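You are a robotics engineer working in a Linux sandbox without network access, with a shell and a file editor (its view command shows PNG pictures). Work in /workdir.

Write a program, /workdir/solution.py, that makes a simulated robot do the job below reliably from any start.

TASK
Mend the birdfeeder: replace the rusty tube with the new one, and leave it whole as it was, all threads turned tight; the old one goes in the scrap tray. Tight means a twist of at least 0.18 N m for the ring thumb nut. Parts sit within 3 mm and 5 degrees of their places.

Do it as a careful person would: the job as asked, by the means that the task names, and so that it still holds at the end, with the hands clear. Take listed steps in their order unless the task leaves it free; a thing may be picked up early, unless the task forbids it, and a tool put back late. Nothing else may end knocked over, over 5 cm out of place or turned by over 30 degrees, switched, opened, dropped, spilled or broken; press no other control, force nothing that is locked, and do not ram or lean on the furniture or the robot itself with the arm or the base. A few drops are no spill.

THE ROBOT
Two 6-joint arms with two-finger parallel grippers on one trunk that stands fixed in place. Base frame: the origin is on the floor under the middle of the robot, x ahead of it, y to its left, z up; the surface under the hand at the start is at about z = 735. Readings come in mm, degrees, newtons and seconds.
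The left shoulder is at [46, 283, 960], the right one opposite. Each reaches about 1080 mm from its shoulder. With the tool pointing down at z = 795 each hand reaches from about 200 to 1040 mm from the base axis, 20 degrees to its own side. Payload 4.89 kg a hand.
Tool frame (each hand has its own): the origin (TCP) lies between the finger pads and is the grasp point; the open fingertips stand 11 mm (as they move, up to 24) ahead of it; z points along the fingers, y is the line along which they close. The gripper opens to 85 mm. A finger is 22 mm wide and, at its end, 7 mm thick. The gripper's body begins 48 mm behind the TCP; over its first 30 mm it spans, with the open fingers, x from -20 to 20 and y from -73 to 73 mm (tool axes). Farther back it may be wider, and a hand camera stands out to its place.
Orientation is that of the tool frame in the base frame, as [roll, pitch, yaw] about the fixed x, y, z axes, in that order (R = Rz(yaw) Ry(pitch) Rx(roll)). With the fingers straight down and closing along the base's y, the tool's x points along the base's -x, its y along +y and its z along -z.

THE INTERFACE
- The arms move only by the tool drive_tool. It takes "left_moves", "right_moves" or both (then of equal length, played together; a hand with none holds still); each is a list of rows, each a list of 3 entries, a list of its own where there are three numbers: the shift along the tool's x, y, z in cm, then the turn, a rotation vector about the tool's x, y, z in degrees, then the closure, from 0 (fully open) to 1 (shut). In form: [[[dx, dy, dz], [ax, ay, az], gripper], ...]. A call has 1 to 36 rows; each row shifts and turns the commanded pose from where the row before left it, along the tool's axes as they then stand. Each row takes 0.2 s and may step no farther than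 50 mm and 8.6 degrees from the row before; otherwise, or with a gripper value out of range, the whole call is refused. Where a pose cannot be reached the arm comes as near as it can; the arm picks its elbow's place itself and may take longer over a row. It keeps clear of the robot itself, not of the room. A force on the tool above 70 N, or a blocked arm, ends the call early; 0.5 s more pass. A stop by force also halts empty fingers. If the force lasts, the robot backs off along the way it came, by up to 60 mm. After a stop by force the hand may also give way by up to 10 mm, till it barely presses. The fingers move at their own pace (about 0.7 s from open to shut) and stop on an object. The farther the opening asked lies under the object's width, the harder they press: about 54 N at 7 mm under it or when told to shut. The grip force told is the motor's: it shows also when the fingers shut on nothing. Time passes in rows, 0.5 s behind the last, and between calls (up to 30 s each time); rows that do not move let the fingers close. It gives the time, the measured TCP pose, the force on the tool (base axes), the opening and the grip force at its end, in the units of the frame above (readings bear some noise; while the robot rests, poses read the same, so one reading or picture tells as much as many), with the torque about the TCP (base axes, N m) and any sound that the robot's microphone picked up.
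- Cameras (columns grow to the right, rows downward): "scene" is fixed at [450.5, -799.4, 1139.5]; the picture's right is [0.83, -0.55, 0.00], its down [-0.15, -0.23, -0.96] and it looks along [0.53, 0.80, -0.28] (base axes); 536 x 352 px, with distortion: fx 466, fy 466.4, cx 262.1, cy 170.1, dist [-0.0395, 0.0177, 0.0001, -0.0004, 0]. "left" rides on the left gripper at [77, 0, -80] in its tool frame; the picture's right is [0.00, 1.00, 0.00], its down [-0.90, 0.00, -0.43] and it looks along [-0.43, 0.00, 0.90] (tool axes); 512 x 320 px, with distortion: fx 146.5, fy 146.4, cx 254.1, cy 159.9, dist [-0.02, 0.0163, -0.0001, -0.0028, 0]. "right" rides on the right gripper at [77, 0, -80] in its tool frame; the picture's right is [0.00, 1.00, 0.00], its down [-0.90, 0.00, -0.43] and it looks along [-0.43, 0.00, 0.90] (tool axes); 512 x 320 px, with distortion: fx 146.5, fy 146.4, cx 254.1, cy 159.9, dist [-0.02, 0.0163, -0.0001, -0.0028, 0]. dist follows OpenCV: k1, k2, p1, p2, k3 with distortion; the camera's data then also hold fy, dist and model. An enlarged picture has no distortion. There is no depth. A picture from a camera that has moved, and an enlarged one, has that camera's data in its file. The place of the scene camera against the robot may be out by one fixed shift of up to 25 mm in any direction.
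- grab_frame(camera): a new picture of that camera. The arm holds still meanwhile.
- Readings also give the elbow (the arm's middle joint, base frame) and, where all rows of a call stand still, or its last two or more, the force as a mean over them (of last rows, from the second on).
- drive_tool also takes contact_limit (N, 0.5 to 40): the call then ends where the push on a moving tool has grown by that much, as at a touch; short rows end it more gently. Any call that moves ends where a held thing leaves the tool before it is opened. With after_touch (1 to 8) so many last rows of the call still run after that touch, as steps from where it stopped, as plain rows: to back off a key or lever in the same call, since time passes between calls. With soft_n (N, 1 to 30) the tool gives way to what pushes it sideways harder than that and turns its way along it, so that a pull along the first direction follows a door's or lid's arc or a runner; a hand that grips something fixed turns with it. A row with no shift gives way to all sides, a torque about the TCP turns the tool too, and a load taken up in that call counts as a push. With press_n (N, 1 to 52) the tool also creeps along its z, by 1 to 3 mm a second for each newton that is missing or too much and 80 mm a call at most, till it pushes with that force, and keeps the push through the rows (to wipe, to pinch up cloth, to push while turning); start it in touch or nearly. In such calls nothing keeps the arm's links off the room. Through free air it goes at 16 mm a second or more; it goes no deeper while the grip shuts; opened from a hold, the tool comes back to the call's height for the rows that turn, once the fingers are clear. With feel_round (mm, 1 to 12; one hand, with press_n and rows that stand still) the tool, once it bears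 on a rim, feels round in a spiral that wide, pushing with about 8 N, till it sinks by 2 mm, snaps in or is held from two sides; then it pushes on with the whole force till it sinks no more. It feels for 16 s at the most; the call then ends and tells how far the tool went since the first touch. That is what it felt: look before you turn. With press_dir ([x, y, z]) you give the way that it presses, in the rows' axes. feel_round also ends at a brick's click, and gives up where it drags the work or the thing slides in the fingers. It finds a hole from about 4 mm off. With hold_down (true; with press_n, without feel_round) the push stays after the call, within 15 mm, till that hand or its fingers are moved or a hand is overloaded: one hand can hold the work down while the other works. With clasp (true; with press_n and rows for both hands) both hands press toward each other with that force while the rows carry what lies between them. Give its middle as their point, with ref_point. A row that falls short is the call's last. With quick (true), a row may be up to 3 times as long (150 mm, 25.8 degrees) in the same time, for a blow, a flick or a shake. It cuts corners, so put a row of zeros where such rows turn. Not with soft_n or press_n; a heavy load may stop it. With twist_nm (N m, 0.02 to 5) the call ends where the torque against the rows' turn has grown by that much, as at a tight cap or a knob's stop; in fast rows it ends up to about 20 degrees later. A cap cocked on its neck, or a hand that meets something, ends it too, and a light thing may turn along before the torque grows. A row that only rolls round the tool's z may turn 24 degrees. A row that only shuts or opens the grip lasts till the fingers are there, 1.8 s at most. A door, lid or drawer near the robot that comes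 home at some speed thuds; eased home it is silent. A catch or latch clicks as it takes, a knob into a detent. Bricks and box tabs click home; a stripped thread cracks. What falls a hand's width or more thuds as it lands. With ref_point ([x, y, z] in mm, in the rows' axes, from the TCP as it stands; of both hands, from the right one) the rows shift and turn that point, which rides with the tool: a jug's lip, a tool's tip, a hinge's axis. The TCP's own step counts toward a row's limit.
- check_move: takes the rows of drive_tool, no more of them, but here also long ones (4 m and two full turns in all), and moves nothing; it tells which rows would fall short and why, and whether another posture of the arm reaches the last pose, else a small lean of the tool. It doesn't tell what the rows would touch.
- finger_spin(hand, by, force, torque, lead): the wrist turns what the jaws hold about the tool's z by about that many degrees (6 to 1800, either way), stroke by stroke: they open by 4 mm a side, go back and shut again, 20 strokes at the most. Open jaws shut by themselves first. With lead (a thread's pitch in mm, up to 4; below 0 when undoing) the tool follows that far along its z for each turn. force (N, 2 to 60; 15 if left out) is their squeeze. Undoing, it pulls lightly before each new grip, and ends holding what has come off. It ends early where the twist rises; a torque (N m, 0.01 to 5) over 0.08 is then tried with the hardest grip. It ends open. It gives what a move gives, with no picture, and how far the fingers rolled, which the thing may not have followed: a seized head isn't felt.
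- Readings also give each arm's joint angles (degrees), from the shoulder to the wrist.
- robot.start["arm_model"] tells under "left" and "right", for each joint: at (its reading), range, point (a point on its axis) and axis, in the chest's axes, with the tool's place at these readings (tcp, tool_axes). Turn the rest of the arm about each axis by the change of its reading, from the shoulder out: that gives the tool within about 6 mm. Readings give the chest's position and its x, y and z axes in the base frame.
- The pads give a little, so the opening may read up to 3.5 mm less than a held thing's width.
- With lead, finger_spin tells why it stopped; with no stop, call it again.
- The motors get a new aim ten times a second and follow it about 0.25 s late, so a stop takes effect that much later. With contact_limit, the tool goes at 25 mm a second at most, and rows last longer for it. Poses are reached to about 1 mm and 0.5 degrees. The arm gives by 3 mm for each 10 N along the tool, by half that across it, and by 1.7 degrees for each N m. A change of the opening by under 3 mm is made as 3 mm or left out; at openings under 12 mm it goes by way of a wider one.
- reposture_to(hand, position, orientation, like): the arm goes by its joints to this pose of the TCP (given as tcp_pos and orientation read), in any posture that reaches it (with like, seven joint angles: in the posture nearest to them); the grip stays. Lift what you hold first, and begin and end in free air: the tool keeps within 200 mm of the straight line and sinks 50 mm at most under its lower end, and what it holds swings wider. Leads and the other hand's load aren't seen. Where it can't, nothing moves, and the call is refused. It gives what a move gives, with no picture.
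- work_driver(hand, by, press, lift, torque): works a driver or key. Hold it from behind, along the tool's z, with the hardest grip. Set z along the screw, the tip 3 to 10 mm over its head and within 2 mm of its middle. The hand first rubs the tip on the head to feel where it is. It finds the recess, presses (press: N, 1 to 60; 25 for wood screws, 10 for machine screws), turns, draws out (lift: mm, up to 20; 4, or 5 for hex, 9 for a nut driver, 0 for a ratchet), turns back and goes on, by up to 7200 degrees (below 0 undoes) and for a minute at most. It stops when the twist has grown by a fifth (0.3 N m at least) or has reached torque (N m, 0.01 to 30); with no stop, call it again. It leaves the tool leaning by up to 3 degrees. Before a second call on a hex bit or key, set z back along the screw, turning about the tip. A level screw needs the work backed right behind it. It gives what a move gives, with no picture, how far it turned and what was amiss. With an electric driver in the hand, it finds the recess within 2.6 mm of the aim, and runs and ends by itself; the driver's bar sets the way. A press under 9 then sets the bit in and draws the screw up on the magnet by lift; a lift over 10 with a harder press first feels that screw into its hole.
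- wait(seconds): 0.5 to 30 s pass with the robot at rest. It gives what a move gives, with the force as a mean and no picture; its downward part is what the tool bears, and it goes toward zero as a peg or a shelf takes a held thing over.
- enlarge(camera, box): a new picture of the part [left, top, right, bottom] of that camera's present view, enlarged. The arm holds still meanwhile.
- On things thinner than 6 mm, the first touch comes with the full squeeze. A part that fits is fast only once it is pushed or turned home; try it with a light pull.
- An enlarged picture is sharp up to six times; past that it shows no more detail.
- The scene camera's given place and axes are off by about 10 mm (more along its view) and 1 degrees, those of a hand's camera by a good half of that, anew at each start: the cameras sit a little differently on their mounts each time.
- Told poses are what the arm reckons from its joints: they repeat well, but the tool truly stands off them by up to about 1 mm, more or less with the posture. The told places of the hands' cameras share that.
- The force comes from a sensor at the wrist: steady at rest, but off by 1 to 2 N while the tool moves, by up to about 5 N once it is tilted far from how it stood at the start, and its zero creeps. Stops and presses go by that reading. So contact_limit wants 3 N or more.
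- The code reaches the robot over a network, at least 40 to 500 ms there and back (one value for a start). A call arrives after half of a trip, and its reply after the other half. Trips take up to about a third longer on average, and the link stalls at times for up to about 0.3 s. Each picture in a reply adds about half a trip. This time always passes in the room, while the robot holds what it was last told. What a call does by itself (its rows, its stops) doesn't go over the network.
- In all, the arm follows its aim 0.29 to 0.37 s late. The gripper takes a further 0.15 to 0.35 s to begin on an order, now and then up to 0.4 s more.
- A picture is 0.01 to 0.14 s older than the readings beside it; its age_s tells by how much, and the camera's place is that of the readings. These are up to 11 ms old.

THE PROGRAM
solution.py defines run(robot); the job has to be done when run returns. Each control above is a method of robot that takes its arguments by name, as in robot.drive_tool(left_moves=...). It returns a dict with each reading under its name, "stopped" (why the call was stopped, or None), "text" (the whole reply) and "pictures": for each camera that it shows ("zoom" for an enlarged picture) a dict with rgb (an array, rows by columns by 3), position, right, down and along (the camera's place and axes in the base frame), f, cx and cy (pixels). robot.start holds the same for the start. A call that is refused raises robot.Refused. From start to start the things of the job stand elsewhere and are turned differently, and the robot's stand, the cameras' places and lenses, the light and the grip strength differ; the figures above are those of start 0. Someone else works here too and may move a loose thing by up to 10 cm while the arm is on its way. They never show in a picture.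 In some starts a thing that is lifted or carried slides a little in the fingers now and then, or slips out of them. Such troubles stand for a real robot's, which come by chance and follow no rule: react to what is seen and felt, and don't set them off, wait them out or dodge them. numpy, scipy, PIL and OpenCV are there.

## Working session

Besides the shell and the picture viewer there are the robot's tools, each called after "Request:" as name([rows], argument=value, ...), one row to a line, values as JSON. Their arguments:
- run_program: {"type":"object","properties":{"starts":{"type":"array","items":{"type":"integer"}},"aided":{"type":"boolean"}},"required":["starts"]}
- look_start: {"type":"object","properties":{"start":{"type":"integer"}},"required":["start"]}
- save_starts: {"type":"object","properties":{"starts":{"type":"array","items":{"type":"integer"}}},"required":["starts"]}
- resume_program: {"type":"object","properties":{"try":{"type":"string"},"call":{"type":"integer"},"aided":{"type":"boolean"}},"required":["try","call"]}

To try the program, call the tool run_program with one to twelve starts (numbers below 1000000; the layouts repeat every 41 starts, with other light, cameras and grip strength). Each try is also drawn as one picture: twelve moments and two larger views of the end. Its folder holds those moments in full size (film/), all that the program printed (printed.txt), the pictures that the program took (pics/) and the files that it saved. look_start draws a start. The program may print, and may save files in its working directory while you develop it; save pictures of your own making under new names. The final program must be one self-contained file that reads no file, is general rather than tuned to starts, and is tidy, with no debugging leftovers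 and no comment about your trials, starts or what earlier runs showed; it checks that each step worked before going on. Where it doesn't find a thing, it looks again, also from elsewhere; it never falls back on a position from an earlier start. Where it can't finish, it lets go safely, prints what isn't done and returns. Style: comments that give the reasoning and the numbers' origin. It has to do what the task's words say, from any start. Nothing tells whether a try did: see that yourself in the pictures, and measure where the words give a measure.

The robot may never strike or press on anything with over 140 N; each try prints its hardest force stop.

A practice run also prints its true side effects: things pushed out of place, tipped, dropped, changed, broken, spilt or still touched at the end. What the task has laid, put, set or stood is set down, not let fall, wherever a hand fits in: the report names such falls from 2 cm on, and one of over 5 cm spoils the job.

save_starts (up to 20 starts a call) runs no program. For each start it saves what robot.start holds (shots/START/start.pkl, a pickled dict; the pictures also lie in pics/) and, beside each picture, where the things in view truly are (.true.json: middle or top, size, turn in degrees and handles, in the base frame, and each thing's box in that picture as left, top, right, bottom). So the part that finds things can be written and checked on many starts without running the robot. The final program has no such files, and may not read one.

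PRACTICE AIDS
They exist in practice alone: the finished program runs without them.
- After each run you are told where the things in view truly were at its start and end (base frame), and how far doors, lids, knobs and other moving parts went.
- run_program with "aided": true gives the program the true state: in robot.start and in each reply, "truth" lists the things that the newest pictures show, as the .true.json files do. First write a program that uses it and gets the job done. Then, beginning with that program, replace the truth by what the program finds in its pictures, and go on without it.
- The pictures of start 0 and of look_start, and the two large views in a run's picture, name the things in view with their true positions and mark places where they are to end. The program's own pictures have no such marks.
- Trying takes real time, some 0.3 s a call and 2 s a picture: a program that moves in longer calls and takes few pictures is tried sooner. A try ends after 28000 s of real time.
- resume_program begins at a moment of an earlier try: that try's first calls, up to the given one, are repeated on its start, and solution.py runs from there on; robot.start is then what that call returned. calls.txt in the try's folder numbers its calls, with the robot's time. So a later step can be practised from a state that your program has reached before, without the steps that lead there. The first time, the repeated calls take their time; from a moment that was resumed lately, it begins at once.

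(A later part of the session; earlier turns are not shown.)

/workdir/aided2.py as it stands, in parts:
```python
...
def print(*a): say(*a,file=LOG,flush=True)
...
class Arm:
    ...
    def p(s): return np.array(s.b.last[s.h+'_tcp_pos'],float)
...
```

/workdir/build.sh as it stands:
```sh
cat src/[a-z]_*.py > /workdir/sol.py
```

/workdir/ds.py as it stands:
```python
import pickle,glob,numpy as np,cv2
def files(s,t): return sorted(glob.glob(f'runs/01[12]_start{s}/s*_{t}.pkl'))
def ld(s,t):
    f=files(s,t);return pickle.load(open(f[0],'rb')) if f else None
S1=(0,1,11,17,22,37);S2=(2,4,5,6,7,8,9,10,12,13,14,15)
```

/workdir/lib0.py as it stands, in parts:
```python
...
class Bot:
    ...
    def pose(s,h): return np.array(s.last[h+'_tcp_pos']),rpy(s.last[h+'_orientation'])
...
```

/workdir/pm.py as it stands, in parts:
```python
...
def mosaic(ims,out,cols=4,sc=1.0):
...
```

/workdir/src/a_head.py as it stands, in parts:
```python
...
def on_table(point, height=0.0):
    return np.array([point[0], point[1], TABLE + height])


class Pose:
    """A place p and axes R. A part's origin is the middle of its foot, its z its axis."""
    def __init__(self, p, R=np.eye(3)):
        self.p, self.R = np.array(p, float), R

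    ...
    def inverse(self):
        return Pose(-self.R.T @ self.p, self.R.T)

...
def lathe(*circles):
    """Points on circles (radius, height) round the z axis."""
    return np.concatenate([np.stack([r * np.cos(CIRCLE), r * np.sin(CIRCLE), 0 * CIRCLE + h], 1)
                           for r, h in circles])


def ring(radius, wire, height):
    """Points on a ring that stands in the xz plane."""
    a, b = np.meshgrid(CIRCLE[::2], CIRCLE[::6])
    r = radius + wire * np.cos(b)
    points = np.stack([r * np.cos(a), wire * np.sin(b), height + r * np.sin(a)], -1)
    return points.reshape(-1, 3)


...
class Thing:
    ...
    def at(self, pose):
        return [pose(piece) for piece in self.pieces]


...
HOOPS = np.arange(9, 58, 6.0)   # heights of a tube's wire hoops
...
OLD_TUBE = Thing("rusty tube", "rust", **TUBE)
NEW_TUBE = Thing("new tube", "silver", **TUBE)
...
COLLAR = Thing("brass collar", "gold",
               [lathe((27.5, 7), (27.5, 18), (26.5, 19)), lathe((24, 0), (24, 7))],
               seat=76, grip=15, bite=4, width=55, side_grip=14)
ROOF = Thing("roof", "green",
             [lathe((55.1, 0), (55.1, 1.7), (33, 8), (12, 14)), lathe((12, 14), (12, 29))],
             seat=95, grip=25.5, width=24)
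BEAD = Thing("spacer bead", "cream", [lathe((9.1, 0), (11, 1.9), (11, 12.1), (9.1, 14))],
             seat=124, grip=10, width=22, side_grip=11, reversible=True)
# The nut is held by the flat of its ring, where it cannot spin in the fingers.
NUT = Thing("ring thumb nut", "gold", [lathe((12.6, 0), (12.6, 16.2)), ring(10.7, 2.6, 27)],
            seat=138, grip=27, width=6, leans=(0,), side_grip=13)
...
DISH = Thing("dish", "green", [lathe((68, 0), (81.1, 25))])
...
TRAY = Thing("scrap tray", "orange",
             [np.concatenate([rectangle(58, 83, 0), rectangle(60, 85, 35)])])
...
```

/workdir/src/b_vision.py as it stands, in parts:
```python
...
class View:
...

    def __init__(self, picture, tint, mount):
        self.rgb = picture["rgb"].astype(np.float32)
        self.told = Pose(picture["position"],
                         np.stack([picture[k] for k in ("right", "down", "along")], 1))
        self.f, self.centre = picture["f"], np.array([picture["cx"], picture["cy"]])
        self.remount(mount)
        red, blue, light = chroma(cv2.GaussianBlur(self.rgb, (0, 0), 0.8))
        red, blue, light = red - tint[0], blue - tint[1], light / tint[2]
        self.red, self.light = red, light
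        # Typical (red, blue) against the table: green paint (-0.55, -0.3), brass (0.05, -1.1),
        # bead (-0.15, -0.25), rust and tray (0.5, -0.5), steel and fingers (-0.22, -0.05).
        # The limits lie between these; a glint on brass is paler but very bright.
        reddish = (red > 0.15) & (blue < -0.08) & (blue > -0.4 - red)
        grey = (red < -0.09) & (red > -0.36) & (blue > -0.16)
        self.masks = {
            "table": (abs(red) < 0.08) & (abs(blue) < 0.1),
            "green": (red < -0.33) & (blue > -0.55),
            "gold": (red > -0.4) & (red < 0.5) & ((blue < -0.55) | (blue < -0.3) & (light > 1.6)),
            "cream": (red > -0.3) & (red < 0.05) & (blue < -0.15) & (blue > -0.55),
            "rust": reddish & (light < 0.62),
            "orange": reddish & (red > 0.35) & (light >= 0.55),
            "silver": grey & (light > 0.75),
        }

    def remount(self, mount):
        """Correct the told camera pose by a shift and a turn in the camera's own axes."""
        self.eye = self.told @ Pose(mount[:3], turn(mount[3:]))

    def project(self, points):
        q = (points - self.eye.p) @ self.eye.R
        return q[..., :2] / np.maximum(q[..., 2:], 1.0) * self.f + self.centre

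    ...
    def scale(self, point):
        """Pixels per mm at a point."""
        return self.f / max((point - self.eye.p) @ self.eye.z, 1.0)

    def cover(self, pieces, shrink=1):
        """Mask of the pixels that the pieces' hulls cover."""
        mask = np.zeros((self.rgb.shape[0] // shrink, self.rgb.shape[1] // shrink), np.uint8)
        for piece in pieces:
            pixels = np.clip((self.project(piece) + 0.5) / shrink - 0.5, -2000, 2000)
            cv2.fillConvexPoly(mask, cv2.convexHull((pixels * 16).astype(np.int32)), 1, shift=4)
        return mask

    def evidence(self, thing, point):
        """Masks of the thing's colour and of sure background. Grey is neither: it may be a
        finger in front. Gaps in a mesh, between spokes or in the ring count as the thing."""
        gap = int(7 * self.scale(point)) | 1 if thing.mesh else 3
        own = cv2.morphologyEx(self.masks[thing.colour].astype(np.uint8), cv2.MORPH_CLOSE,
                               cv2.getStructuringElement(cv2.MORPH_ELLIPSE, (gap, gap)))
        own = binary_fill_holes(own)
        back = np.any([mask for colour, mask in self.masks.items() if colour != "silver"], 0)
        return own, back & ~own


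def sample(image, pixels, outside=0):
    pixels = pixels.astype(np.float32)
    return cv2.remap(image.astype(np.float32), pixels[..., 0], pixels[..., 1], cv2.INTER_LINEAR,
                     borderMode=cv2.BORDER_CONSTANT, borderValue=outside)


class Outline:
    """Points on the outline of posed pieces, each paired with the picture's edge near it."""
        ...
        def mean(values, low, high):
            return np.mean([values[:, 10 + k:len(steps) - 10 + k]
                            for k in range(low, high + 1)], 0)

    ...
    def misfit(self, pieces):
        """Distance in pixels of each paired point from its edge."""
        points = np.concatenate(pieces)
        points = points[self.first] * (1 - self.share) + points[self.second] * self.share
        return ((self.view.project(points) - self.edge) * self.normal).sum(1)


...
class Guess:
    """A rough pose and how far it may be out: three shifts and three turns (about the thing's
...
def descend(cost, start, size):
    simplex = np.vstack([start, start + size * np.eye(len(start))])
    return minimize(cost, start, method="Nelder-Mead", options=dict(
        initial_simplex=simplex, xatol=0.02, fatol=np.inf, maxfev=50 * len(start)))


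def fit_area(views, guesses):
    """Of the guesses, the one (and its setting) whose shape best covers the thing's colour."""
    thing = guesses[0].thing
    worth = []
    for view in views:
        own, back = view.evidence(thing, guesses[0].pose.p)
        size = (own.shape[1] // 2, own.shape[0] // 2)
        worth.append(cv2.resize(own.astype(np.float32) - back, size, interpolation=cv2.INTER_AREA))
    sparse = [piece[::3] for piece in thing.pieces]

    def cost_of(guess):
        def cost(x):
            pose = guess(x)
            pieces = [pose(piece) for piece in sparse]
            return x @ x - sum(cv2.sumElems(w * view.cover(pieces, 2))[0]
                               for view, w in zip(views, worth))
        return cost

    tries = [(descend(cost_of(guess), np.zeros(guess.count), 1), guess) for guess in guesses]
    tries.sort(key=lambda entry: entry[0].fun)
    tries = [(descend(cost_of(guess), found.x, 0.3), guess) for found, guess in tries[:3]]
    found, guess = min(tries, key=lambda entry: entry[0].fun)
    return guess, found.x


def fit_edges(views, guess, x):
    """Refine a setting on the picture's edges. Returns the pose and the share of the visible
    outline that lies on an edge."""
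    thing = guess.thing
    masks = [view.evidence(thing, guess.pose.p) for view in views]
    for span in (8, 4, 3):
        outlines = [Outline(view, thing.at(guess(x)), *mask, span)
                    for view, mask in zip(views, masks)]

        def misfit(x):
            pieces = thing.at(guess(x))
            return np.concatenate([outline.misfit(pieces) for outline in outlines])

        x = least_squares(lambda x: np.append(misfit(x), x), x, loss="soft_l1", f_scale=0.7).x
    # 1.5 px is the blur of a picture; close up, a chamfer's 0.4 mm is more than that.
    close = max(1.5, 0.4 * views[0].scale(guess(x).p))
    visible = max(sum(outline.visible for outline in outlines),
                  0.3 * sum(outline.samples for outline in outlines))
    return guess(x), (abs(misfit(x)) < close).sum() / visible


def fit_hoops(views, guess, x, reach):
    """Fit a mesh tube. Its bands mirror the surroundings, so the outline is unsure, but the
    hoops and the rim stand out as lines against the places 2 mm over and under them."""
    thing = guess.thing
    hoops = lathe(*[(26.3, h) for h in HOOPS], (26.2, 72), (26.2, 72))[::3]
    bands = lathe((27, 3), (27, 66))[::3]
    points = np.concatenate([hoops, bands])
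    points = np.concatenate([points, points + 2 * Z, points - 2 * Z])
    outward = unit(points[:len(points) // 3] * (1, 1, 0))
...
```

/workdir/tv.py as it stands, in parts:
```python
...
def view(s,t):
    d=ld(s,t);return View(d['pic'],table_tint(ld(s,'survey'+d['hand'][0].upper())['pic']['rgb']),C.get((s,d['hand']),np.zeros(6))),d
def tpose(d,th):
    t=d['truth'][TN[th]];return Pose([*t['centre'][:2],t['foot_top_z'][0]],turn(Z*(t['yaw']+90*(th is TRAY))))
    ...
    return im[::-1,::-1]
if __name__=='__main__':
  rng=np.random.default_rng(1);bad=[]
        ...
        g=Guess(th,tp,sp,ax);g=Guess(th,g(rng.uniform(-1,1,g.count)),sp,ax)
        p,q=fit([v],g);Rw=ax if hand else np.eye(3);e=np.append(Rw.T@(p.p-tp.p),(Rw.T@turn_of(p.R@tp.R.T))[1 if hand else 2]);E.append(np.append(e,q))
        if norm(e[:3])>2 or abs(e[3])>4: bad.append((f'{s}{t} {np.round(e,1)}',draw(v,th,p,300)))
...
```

View /workdir/v/a.png

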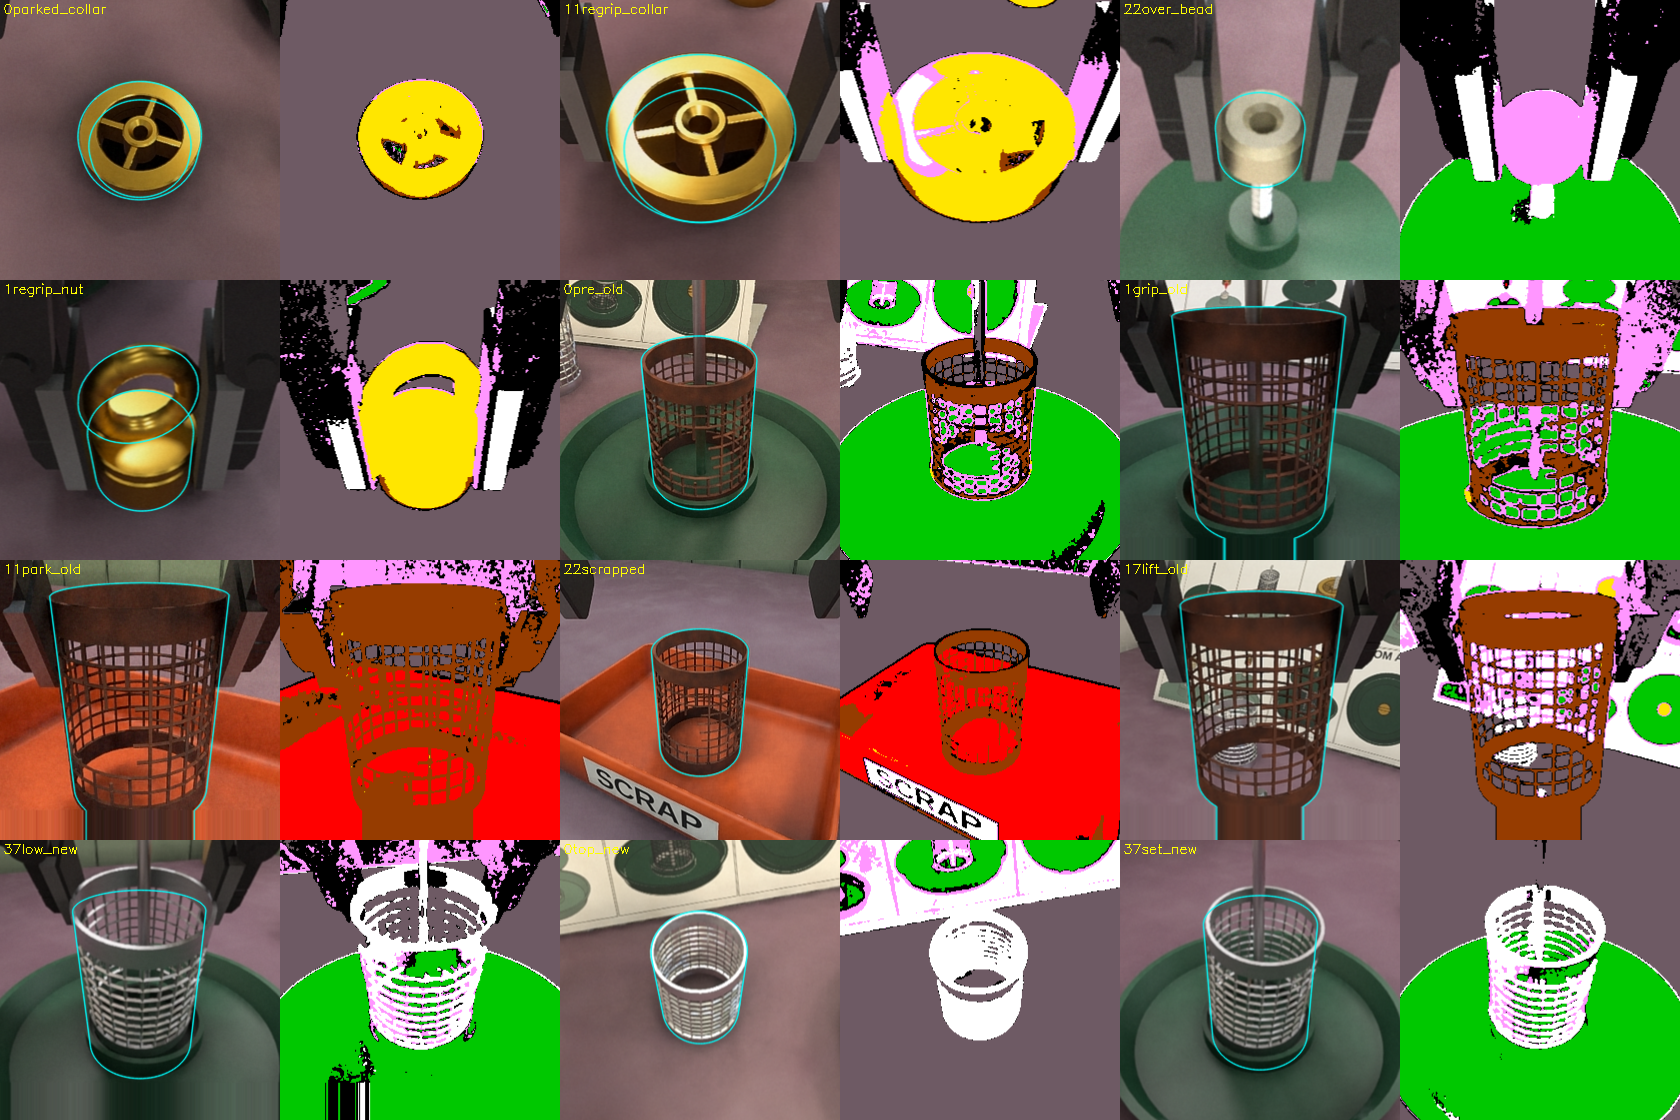

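```bash
cd /workdir; cat >> src/a_head.py <<'E'


def fingertip(opening):
    """How far the fingertips stand ahead of the TCP. They swing on 57 mm links, which gives
    the stated 11 mm when open and 24 mm when shut."""
    return math.sqrt(57 ** 2 - (opening / 2 - 6.3) ** 2) - 33


def hand_boxes(shut, opening):
    """Boxes (low corner, high corner) round the +y half of the hand, in tool axes, while the
    fingers move between two openings. The first is the fingertip."""
    inner, outer, tip = shut / 2, opening / 2, fingertip(shut)
    return np.array([[(-11.5, inner, tip - 8), (11.5, outer + 8, tip)],
                     [(-13, inner, tip - 28), (13, outer + 20, tip - 8)],
                     [(-19, inner, -48), (19, outer + 31, tip - 28)],
                     [(-20, 0, -78), (20, 73, -48)],       # palm and knuckles
                     [(-60, 0, -242), (45, 45, -78)],      # body, up to the wrist
                     [(45, 0, -125), (100, 16, -73)]])     # camera


def hand_corners(shut, opening):
    """The eight corners of each box, for both halves of the hand."""
    boxes = hand_boxes(shut, opening)
    half = np.stack([boxes[:, pick, (0, 1, 2)] for pick in np.ndindex(2, 2, 2)], 1)
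    return np.concatenate([half, half * (1, -1, 1)])
E
python - <<'E'
s=open('src/b_vision.py').read()
s=s.replace('''    def __init__(self, picture, tint, mount):''','''    def __init__(self, picture, tint, mount, tool, opening):''')
s=s.replace('''            "cream": (red > -0.3) & (red < 0.05) & (blue < -0.15) & (blue > -0.55),''','''            "cream": (abs(red + 0.13) < 0.17) & (abs(blue + 0.35) < 0.2) & (light > 0.7),''')
s=s.replace('''            "silver": grey & (light > 0.75),
        }
''','''            "silver": grey & (light > 0.75),
        }
        # The pads take on the colour of what is near them, so the fingers are cut out.
        corners = hand_corners(opening, opening)
        self.clear = self.cover([tool(box) for box in corners[[0, 1, 2, 3, 6, 7, 8, 9]]]) == 0
        for mask in self.masks.values():
            mask &= self.clear
''')
s=s.replace('''        gap = int(7 * self.scale(point)) | 1 if thing.mesh else 3
        own = cv2.morphologyEx(self.masks[thing.colour].astype(np.uint8), cv2.MORPH_CLOSE,
                               cv2.getStructuringElement(cv2.MORPH_ELLIPSE, (gap, gap)))
        own = binary_fill_holes(own)
''','''        own = self.masks[thing.colour]
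        if thing.colour == "gold":  # brass in shade mirrors the table and looks like rust
            own = own | self.masks["rust"] & grown(own, 7)
        gap = 9 * self.scale(point) if thing.mesh else 3
        own = binary_fill_holes(~grown(~grown(own, gap), gap)) & self.clear
''')
s=s.replace('''def sample(image''','''def grown(mask, size):
    size = int(size) | 1
    return cv2.dilate(mask.astype(np.uint8),
                      cv2.getStructuringElement(cv2.MORPH_ELLIPSE, (size, size))) > 0


def sample(image''')
s=s.replace('''def fit_area(views, guesses):
    """Of the guesses, the one (and its setting) whose shape best covers the thing's colour."""''','''def fit_area(views, guesses, alike):
    """Of the guesses, the one (and its setting) whose shape best covers the thing's colour.
    Pixels that known pieces of a like colour account for are worth next to nothing."""''')
s=s.replace('''        size = (own.shape[1] // 2, own.shape[0] // 2)
        worth.append(cv2.resize(own.astype(np.float32) - back, size, interpolation=cv2.INTER_AREA))''','''        gain = own * (1 - 0.97 * grown(view.cover(alike), 7)) - back
        worth.append(cv2.resize(gain, (own.shape[1] // 2, own.shape[0] // 2),
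                                interpolation=cv2.INTER_AREA))''')
a=s.index('def fit_hoops');s=s[:a]+'''def fit_hoops(views, guess, x, scatter):
    """Fit the new tube. Its bands mirror their surroundings, so its outline is unsure, but
    hoops and rim shine against the places 3 mm (half a mesh) over and under them. Returns
    the pose and how clearly the hoops show, on a scale like that of fit_edges."""
    hoops = lathe(*[(26.3, h) for h in HOOPS], (26.2, 72), (26.2, 72))[::3]
    points = np.concatenate([hoops, hoops + 3 * Z, hoops - 3 * Z])
    images = [np.where(view.clear, cv2.GaussianBlur(np.log(view.light), (0, 0),
                                                    0.4 * view.scale(guess.pose.p)), np.nan)
              for view in views]
    # The far side counts half, being seen through the near one.
    eyes = [guess(x).inverse()(view.eye.p) for view in views]
    weights = [1 + (hoops[:, :2] @ eye[:2] > 0) for eye in eyes]

    def score(settings):
        world = np.array([guess(setting)(points) for setting in settings])
        total = 0
        for view, image, weight in zip(views, images, weights):
            on, over, under = np.split(sample(image, view.project(world), np.nan), 3, 1)
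            line = np.nan_to_num(np.tanh((on - (over + under) / 2) / 0.2))
            total = total + line @ weight / weight.sum()
        return 2 * total / len(views)

    # The hoops repeat, so there are many near misses: scatter first, then climb from the best.
    starts = x + np.random.default_rng(0).normal(0, scatter, (400 * guess.count, guess.count))
    scores = np.concatenate([score(batch) for batch in np.split(starts, guess.count)])
    found = min((descend(lambda s: 0.004 * s @ s - score([s])[0], starts[i], 0.1)
                 for i in np.argsort(-scores)[:6]), key=lambda result: result.fun)
    return guess(found.x), score([found.x])[0]


def fit(views, guess, alike=()):
    if guess.thing is NEW_TUBE:
        return fit_hoops(views, guess, np.zeros(guess.count), 0.8)
    return fit_edges(views, *fit_area(views, [guess], alike))
'''
open('src/b_vision.py','w').write(s)
s=open('tv.py').read()
s=s.replace("np.zeros(6))),d","np.zeros(6)),Pose(d['p'],d['R']),d['w']),d")
s=s.replace("p,q=fit([v],g);","p,q=fit([v],g,alike(d,th));")
s=s.replace("if __name__","""def alike(d,th):
    F=Pose(on_table(d['truth'].get('birdfeeder dish',d['truth']['feeder roof'])['centre']))
    if th is ROOF: return DISH.at(F)
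    if th is DISH: return ROOF.at(tpose(d,ROOF))
    if th is OLD_TUBE: return TRAY.at(tpose(d,TRAY))
    return []
if __name__""")
open('tv.py','w').write(s)
E
sh build.sh; python tv.py
```

```text
mb nut parked_nut    mean [-0.29 -0.15  0.   -0.04] sd [0.21 0.69 0.   1.  ] q [0.89 0.94] 0.04
mb nut pre_nut       mean [-0.03 -0.28  0.    0.25] sd [0.36 0.62 0.   1.23] q [0.8  0.91] 0.04
mb nut regrip_nut    mean [-0.13 -0.03  0.19  0.31] sd [0.75 0.56 0.97 0.97] q [0.91 0.97] 0.04
mb nut over_nut      mean [-0.51  0.06  1.18  1.55] sd [0.51 0.6  1.37 1.92] q [0.92 0.96] 0.05
mb nut park_nut      mean [-0.24 -0.01  0.28  0.58] sd [0.81 0.79 0.81 1.12] q [0.92 0.97] 0.05
r bead parked_bead   mean [ 0.22 -0.35  0.    0.  ] sd [0.47 0.59 0.   0.  ] q [1. 1.] 0.03
r bead pre_bead      mean [ 0.05 -0.3   0.    0.  ] sd [0.32 0.62 0.   0.  ] q [0.99 1.  ] 0.03
r bead regrip_bead   mean [-0.13  0.25  0.09 -1.8 ] sd [0.59 0.63 0.31 1.65] q [0.88 0.91] 0.04
r bead over_bead     mean [-0.58 -0.24  0.04 -4.1 ] sd [0.83 0.57 0.69 2.04] q [0.68 0.87] 0.04
r bead park_bead     mean [-0.91 -0.16  0.92 -5.2 ] sd [0.56 0.58 0.34 2.58] q [0.88 0.91] 0.04
roof   parked_roof   mean [ 0.18 -0.16  0.    0.  ] sd [0.48 0.81 0.   0.  ] q [0.98 1.  ] 0.03
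roof   pre_roof      mean [-0.1  -0.14  0.    0.  ] sd [0.25 0.45 0.   0.  ] q [0.43 0.47] 0.03
roof   regrip_roof   mean [-0.17 -0.14 -0.36  0.33] sd [0.26 0.46 0.11 0.11] q [0.98 0.99] 0.04
roof   over_roof     mean [ 0.75 -0.14 -0.87 -5.24] sd [ 1.67  0.59  1.63 11.44] q [0.28 0.53] 0.04
roof   park_roof     mean [ 0.06 -0.06 -0.35  0.34] sd [0.33 0.48 0.27 0.12] q [1. 1.] 0.04
collar parked_collar mean [ 0.28 -0.06  0.    0.  ] sd [0.4  0.54 0.   0.  ] q [0.82 0.87] 0.03
collar pre_collar    mean [ 0.12 -0.17  0.    0.  ] sd [0.44 0.65 0.   0.  ] q [0.65 0.82] 0.03
collar regrip_collar mean [-1.18 -0.01  0.74 -1.17] sd [0.33 0.37 0.57 0.66] q [0.85 0.9 ] 0.04
collar over_collar   mean [-0.8  -0.02  0.48 -0.85] sd [0.6  0.6  0.43 0.69] q [0.81 0.91] 0.05
collar park_collar   mean [-1.59  0.02  0.83 -1.63] sd [0.47 0.56 0.66 0.54] q [0.81 0.91] 0.04
dish   dish_collar   mean [ 0.1  -0.18  0.    0.  ] sd [0.37 0.37 0.   0.  ] q [0.84 0.85] 0.03
dish   dish_roof     mean [ 0.16 -0.14  0.    0.  ] sd [0.32 0.51 0.   0.  ] q [0.55 0.57] 0.03
dish   dish_bead     mean [ 0.04 -0.21  0.    0.  ] sd [0.35 0.39 0.   0.  ] q [0.62 0.68] 0.03
dish   dish_nut      mean [ 0.08 -0.2   0.    0.  ] sd [0.39 0.45 0.   0.  ] q [0.66 0.68] 0.03
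dish   over_new      mean [-0.1  -0.39  0.    0.  ] sd [0.35 0.4  0.   0.  ] q [0.99 1.  ] 0.03
dish   low_new       mean [ 0.02 -0.11  0.    0.  ] sd [0.58 0.53 0.   0.  ] q [0.8  0.94] 0.03
p tray tray          mean [-0.61 -0.06  0.   -0.04] sd [0.94 0.6  0.   0.11] q [0.76 0.88] 0.03
w tube top_new       mean [-0.16 -0.2   0.    0.  ] sd [0.18 0.46 0.   0.  ] q [0.59 0.72] 0.08
w tube pre_new       mean [-0.56  0.09  0.    0.  ] sd [0.81 0.98 0.   0.  ] q [1.17 1.23] 0.08
w tube at_new        mean [-0.51 -0.15  0.    0.  ] sd [0.69 0.51 0.   0.  ] q [0.73 0.83] 0.08
w tube grip_new      mean [-1.23 -0.18 -0.27  0.58] sd [2.92 0.55 0.26 1.56] q [0.66 0.76] 0.17
w tube lift_new      mean [-0.09 -0.3  -0.4  -0.12] sd [0.49 0.38 0.19 0.23] q [0.78 0.83] 0.17
w tube low_new       mean [-0.45 -0.23  1.73 -0.22] sd [0.39 0.68 4.05 0.37] q [0.41 0.72] 0.16
w tube set_new       mean [ 1.61 -1.27  0.    0.  ] sd [4.56 2.06 0.   0.  ] q [0.26 1.07] 0.08
y tube pre_old       mean [1.4  0.65 0.   0.  ] sd [2.34 1.52 0.   0.  ] q [0.45 0.56] 0.03
y tube grip_old      mean [-1.45  0.12 -2.49  4.28] sd [0.93 0.77 2.69 3.49] q [0.47 0.75] 0.04
y tube lift_old      mean [-0.57  0.28  0.57 -0.08] sd [0.67 0.75 0.72 0.73] q [0.93 0.97] 0.04
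y tube park_old      mean [-1.09 -0.05  0.88 -0.67] sd [1.13 0.73 0.87 0.92] q [0.62 0.84] 0.05
y tube scrapped      mean [ 0.19 -0.14  0.    0.  ] sd [0.73 0.55 0.   0.  ] q [0.76 0.79] 0.03
31
```

```bash
cd /workdir; cat > shp.py <<'E'
from tv import *
SH={BEAD:(['parked_bead','find_bead','regrip_bead','regrip_bead','regrip_bead','grip_bead'],lambda g:[lathe((g[0]-g[1],0),(g[0],g[1]),(g[0],g[2]-g[3]),(g[0]-g[3],g[2]))],[11,1.9,14,1.9],[1,1,.3,1]),
COLLAR:(['parked_collar','find_collar','regrip_collar','regrip_collar'],lambda g:[lathe((g[0],g[1]),(g[0],g[2]-g[3]),(g[0]-g[3],g[2])),lathe((g[4],0),(g[4],7))],[27.5,7,19,1,24],[1,1,.3,1,1]),
NUT:(['parked_nut','find_nut','at_nut','end_nut','regrip_nut'],lambda g:[lathe((g[0]-g[5],0),(g[0],g[5]),(g[0],g[1]-g[6]),(g[0]-g[6],g[1])),ring(g[2],g[3],g[4])],[12.6,16.2,10.7,2.6,27,.4,.4],[1,2,1,1,1,.5,.5])}
ims=[]
for th,(tags,mk,g0,sg) in SH.items():
    g=np.array(g0,float);D=[]
    for s in S1:
        for t in tags:
            v,d=view(s,t);p=tpose(d,th);D.append([v,Guess(th,p,(1,1,0,0,0,2)),v.evidence(th,p.p),np.zeros(3),f'{s}{t}'])
    def pl(g,e,x): p=e[1](x);return [p(P) for P in mk(g)]
    for L in(6,4,3):
        O=[Outline(e[0],pl(g,e,e[3]),*e[2],L) for e in D]
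        for it in range(4):
            for e,o in zip(D,O): e[3]=least_squares(lambda x:np.append(o.misfit(pl(g,e,x)),x),e[3],loss='soft_l1').x
            r=least_squares(lambda g:np.concatenate([o.misfit(pl(g,e,e[3])) for e,o in zip(D,O)]+[(g-g0)/sg*3]),g,loss='soft_l1');g=r.x
    print(th.name,g,np.median(abs(r.fun)),np.mean([e[3] for e in D],0))
    for e,o in [(e,o) for e,o in zip(D,O) if 'regrip' in e[4]][1::5][:2]:
        v=e[0];im=cv2.resize(v.rgb.astype(np.uint8),None,fx=2.5,fy=2.5,interpolation=cv2.INTER_CUBIC)
        for P in pl(g,e,e[3]): cv2.polylines(im,[cv2.convexHull((((v.project(P)+.5)*2.5-.5)*16).astype(np.int32))],True,(0,255,255),1,cv2.LINE_AA,4)
        for q in o.edge: cv2.circle(im,tuple((((q+.5)*2.5-.5)*16).astype(int).tolist()),20,(255,0,0),-1,cv2.LINE_AA,4)
        ims.append((e[4],cv2.getRectSubPix(im,(500,480),tuple(2.5*v.project(e[1].pose(th.middle))))[::-1,::-1]))
mosaic(ims,'v/a.png',3,1)
E
python shp.py
```

```text
spacer bead [11.13  2.02 14.    1.98] 0.1334304162154622 [ 0.02 -0.05  0.  ]
brass collar [27.01  5.71 18.97  0.42 23.68] 0.2681307004570972 [ 0.36 -0.05 -0.42]
ring thumb nut [12.73 16.57 10.43  2.74 27.21  0.61  0.38] 0.4543044102804341 [-0.2  -0.2  -0.04]
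```

View /workdir/v/a.png

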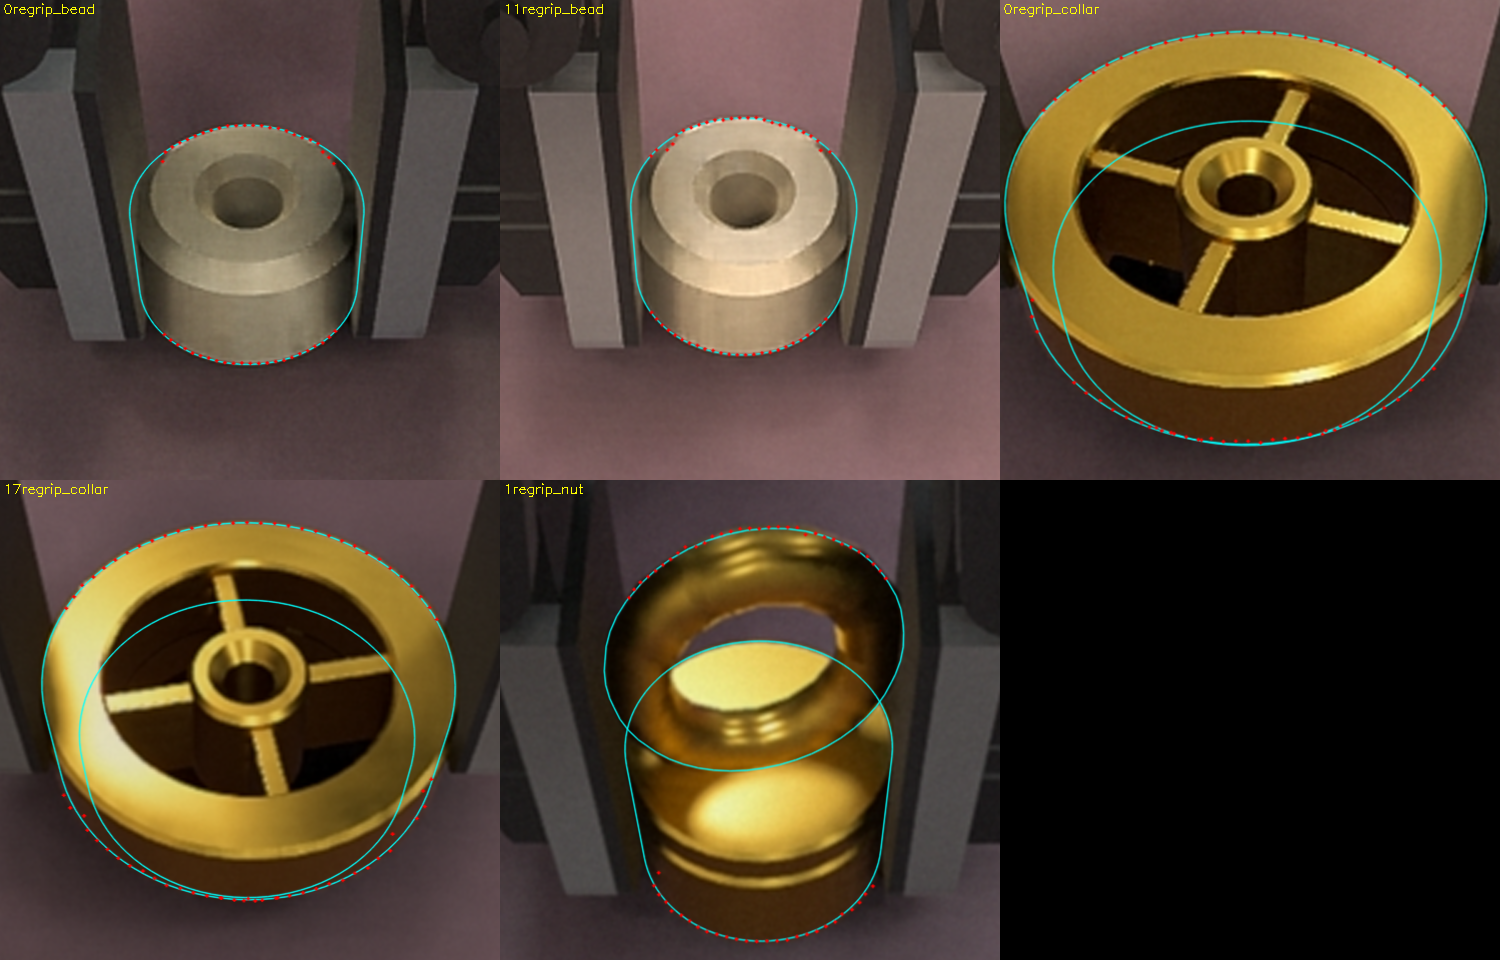

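```bash
cd /workdir; python - <<'E'
s=open('shp.py').read()
s=s.replace("lathe((g[0],g[1]),(g[0],g[2]-g[3]),(g[0]-g[3],g[2])),lathe((g[4],0),(g[4],7))],[27.5,7,19,1,24],[1,1,.3,1,1])","lathe((g[0],g[1]),(g[0],g[2]),(g[3],19)),lathe((g[4],0),(g[4],7))],[27.5,7,16.5,21,23.5],[1,1,2,3,1])")
s=s.replace("(g[0]-g[3],g[2]))],[11,1.9,14,1.9],[1,1,.3,1])","(g[0]-g[4],g[2]))],[11,1.9,14,2.3,2.3],[1,1,.1,1,1])")
open('shp.py','w').write(s)
E
python shp.py
```

```text
spacer bead [11.14  1.84 14.    2.14  2.14] 0.13013555143767655 [ 0.13 -0.06  0.  ]
brass collar [27.1   5.04 18.08 21.   23.74] 0.25851469473529753 [ 0.72 -0.07 -0.1 ]
ring thumb nut [12.73 16.57 10.43  2.74 27.21  0.61  0.38] 0.4543044102804341 [-0.2  -0.2  -0.04]
```

```bash
cd /workdir; sed -i 's/np.append(o.misfit(pl(g,e,x)),x)/np.append(o.misfit(pl(g,e,x)),np.tile(x,3))/; s/for it in range(4):/for it in range(8):/' shp.py; python - <<'E'
s=open('/workdir/shp.py').read()
s=s.replace("            r=least_squares(lambda g:","            m=np.mean([e[3][:2] for e in D],0)-[.1,-.15]\n            for e in D: e[3][:2]-=m\n            r=least_squares(lambda g:")
open('/workdir/shp.py','w').write(s)
E
python shp.py
```

```text
spacer bead [11.15  1.9  14.    2.13  2.07] 0.1658765222638609 [ 0.1  -0.15  0.  ]
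brass collar [26.97  6.36 18.86 21.   23.01] 0.3092622963586665 [ 0.1  -0.15 -0.03]
ring thumb nut [12.79 16.09 10.51  2.73 26.74 -0.01  0.41] 0.4714217990637563 [ 0.1  -0.15 -0.  ]
```

```bash
cd /workdir; python - <<'E'
s=open('src/a_head.py').read()
s=s.replace('''               [lathe((27.5, 7), (27.5, 18), (26.5, 19)), lathe((24, 0), (24, 7))],''','''               [lathe((27, 6.4), (27, 18.8)), lathe((23, 0), (23, 6.4))],''')
s=s.replace("lathe((9.1, 0), (11, 1.9), (11, 12.1), (9.1, 14))","lathe((9.2, 0), (11.1, 1.9), (11.1, 11.9), (9.1, 14))")
s=s.replace("lathe((12.6, 0), (12.6, 16.2)), ring(10.7, 2.6, 27)","lathe((12.7, 0), (12.7, 16.1)), ring(10.5, 2.7, 27)")
open('src/a_head.py','w').write(s)
s=open('src/b_vision.py').read()
s=s.replace('''    return fit_edges(views, *fit_area(views, [guess], alike))
''','''    # The area finds a thing from farther off, the edges alone are not misled by neighbours.
    return max(fit_edges(views, *fit_area(views, [guess], alike)),
               fit_edges(views, guess, np.zeros(guess.count)), key=lambda found: found[1])
''')
s=s.replace("for span in (8, 4, 3):","for span in (10, 5, 3):")
open('src/b_vision.py','w').write(s)
E
sh build.sh; python tv.py nut bead roof collar
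```

```text
mb nut parked_nut    mean [-0.22 -0.16  0.   -0.01] sd [0.22 0.69 0.   1.02] q [0.88 0.94] 0.06
mb nut pre_nut       mean [ 0.03 -0.26  0.    0.23] sd [0.39 0.62 0.   0.72] q [0.9  0.94] 0.07
mb nut regrip_nut    mean [-0.02 -0.02 -0.32 -0.33] sd [0.76 0.55 1.01 1.04] q [0.97 0.98] 0.07
mb nut over_nut      mean [-0.44  0.07  0.71  0.9 ] sd [0.53 0.6  1.54 2.11] q [0.92 0.96] 0.07
mb nut park_nut      mean [-0.17 -0.01 -0.14  0.09] sd [0.83 0.79 0.84 1.15] q [0.97 0.99] 0.07
r bead parked_bead   mean [ 0.28 -0.35  0.    0.  ] sd [0.47 0.6  0.   0.  ] q [1. 1.] 0.04
r bead pre_bead      mean [ 0.12 -0.3   0.    0.  ] sd [0.31 0.62 0.   0.  ] q [1. 1.] 0.04
r bead regrip_bead   mean [-0.35  0.26  0.26 -1.69] sd [0.66 0.63 0.37 1.83] q [0.89 0.93] 0.06
r bead over_bead     mean [-0.9  -0.24  0.35 -3.98] sd [0.83 0.55 0.68 1.43] q [0.7 0.9] 0.06
r bead park_bead     mean [-1.17 -0.18  1.16 -5.18] sd [0.52 0.6  0.3  2.04] q [0.88 0.92] 0.06
roof   parked_roof   mean [ 0.18 -0.16  0.    0.  ] sd [0.48 0.8  0.   0.  ] q [0.99 1.  ] 0.05
roof   pre_roof      mean [-0.1  -0.15  0.    0.  ] sd [0.25 0.45 0.   0.  ] q [0.43 0.47] 0.05
roof   regrip_roof   mean [-0.16 -0.14 -0.37  0.34] sd [0.26 0.46 0.12 0.11] q [0.98 0.99] 0.06
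roof   over_roof     mean [ 0.14 -0.16 -0.2  -0.08] sd [0.44 0.6  0.15 0.11] q [0.48 0.56] 0.06
roof   park_roof     mean [ 0.06 -0.06 -0.35  0.34] sd [0.33 0.48 0.28 0.12] q [1. 1.] 0.06
collar parked_collar mean [ 0.06 -0.06  0.    0.  ] sd [0.37 0.52 0.   0.  ] q [0.84 0.9 ] 0.05
collar pre_collar    mean [-0.18 -0.22  0.    0.  ] sd [0.43 0.62 0.   0.  ] q [0.6  0.81] 0.05
collar regrip_collar mean [-0.32 -0.01  0.1  -0.23] sd [0.38 0.39 0.46 0.43] q [0.85 0.93] 0.06
collar over_collar   mean [-0.06 -0.03 -0.01 -0.18] sd [0.41 0.61 0.34 0.52] q [0.89 0.94] 0.06
collar park_collar   mean [-0.55  0.03  0.02 -0.43] sd [0.54 0.58 0.6  0.45] q [0.84 0.91] 0.06
14
```

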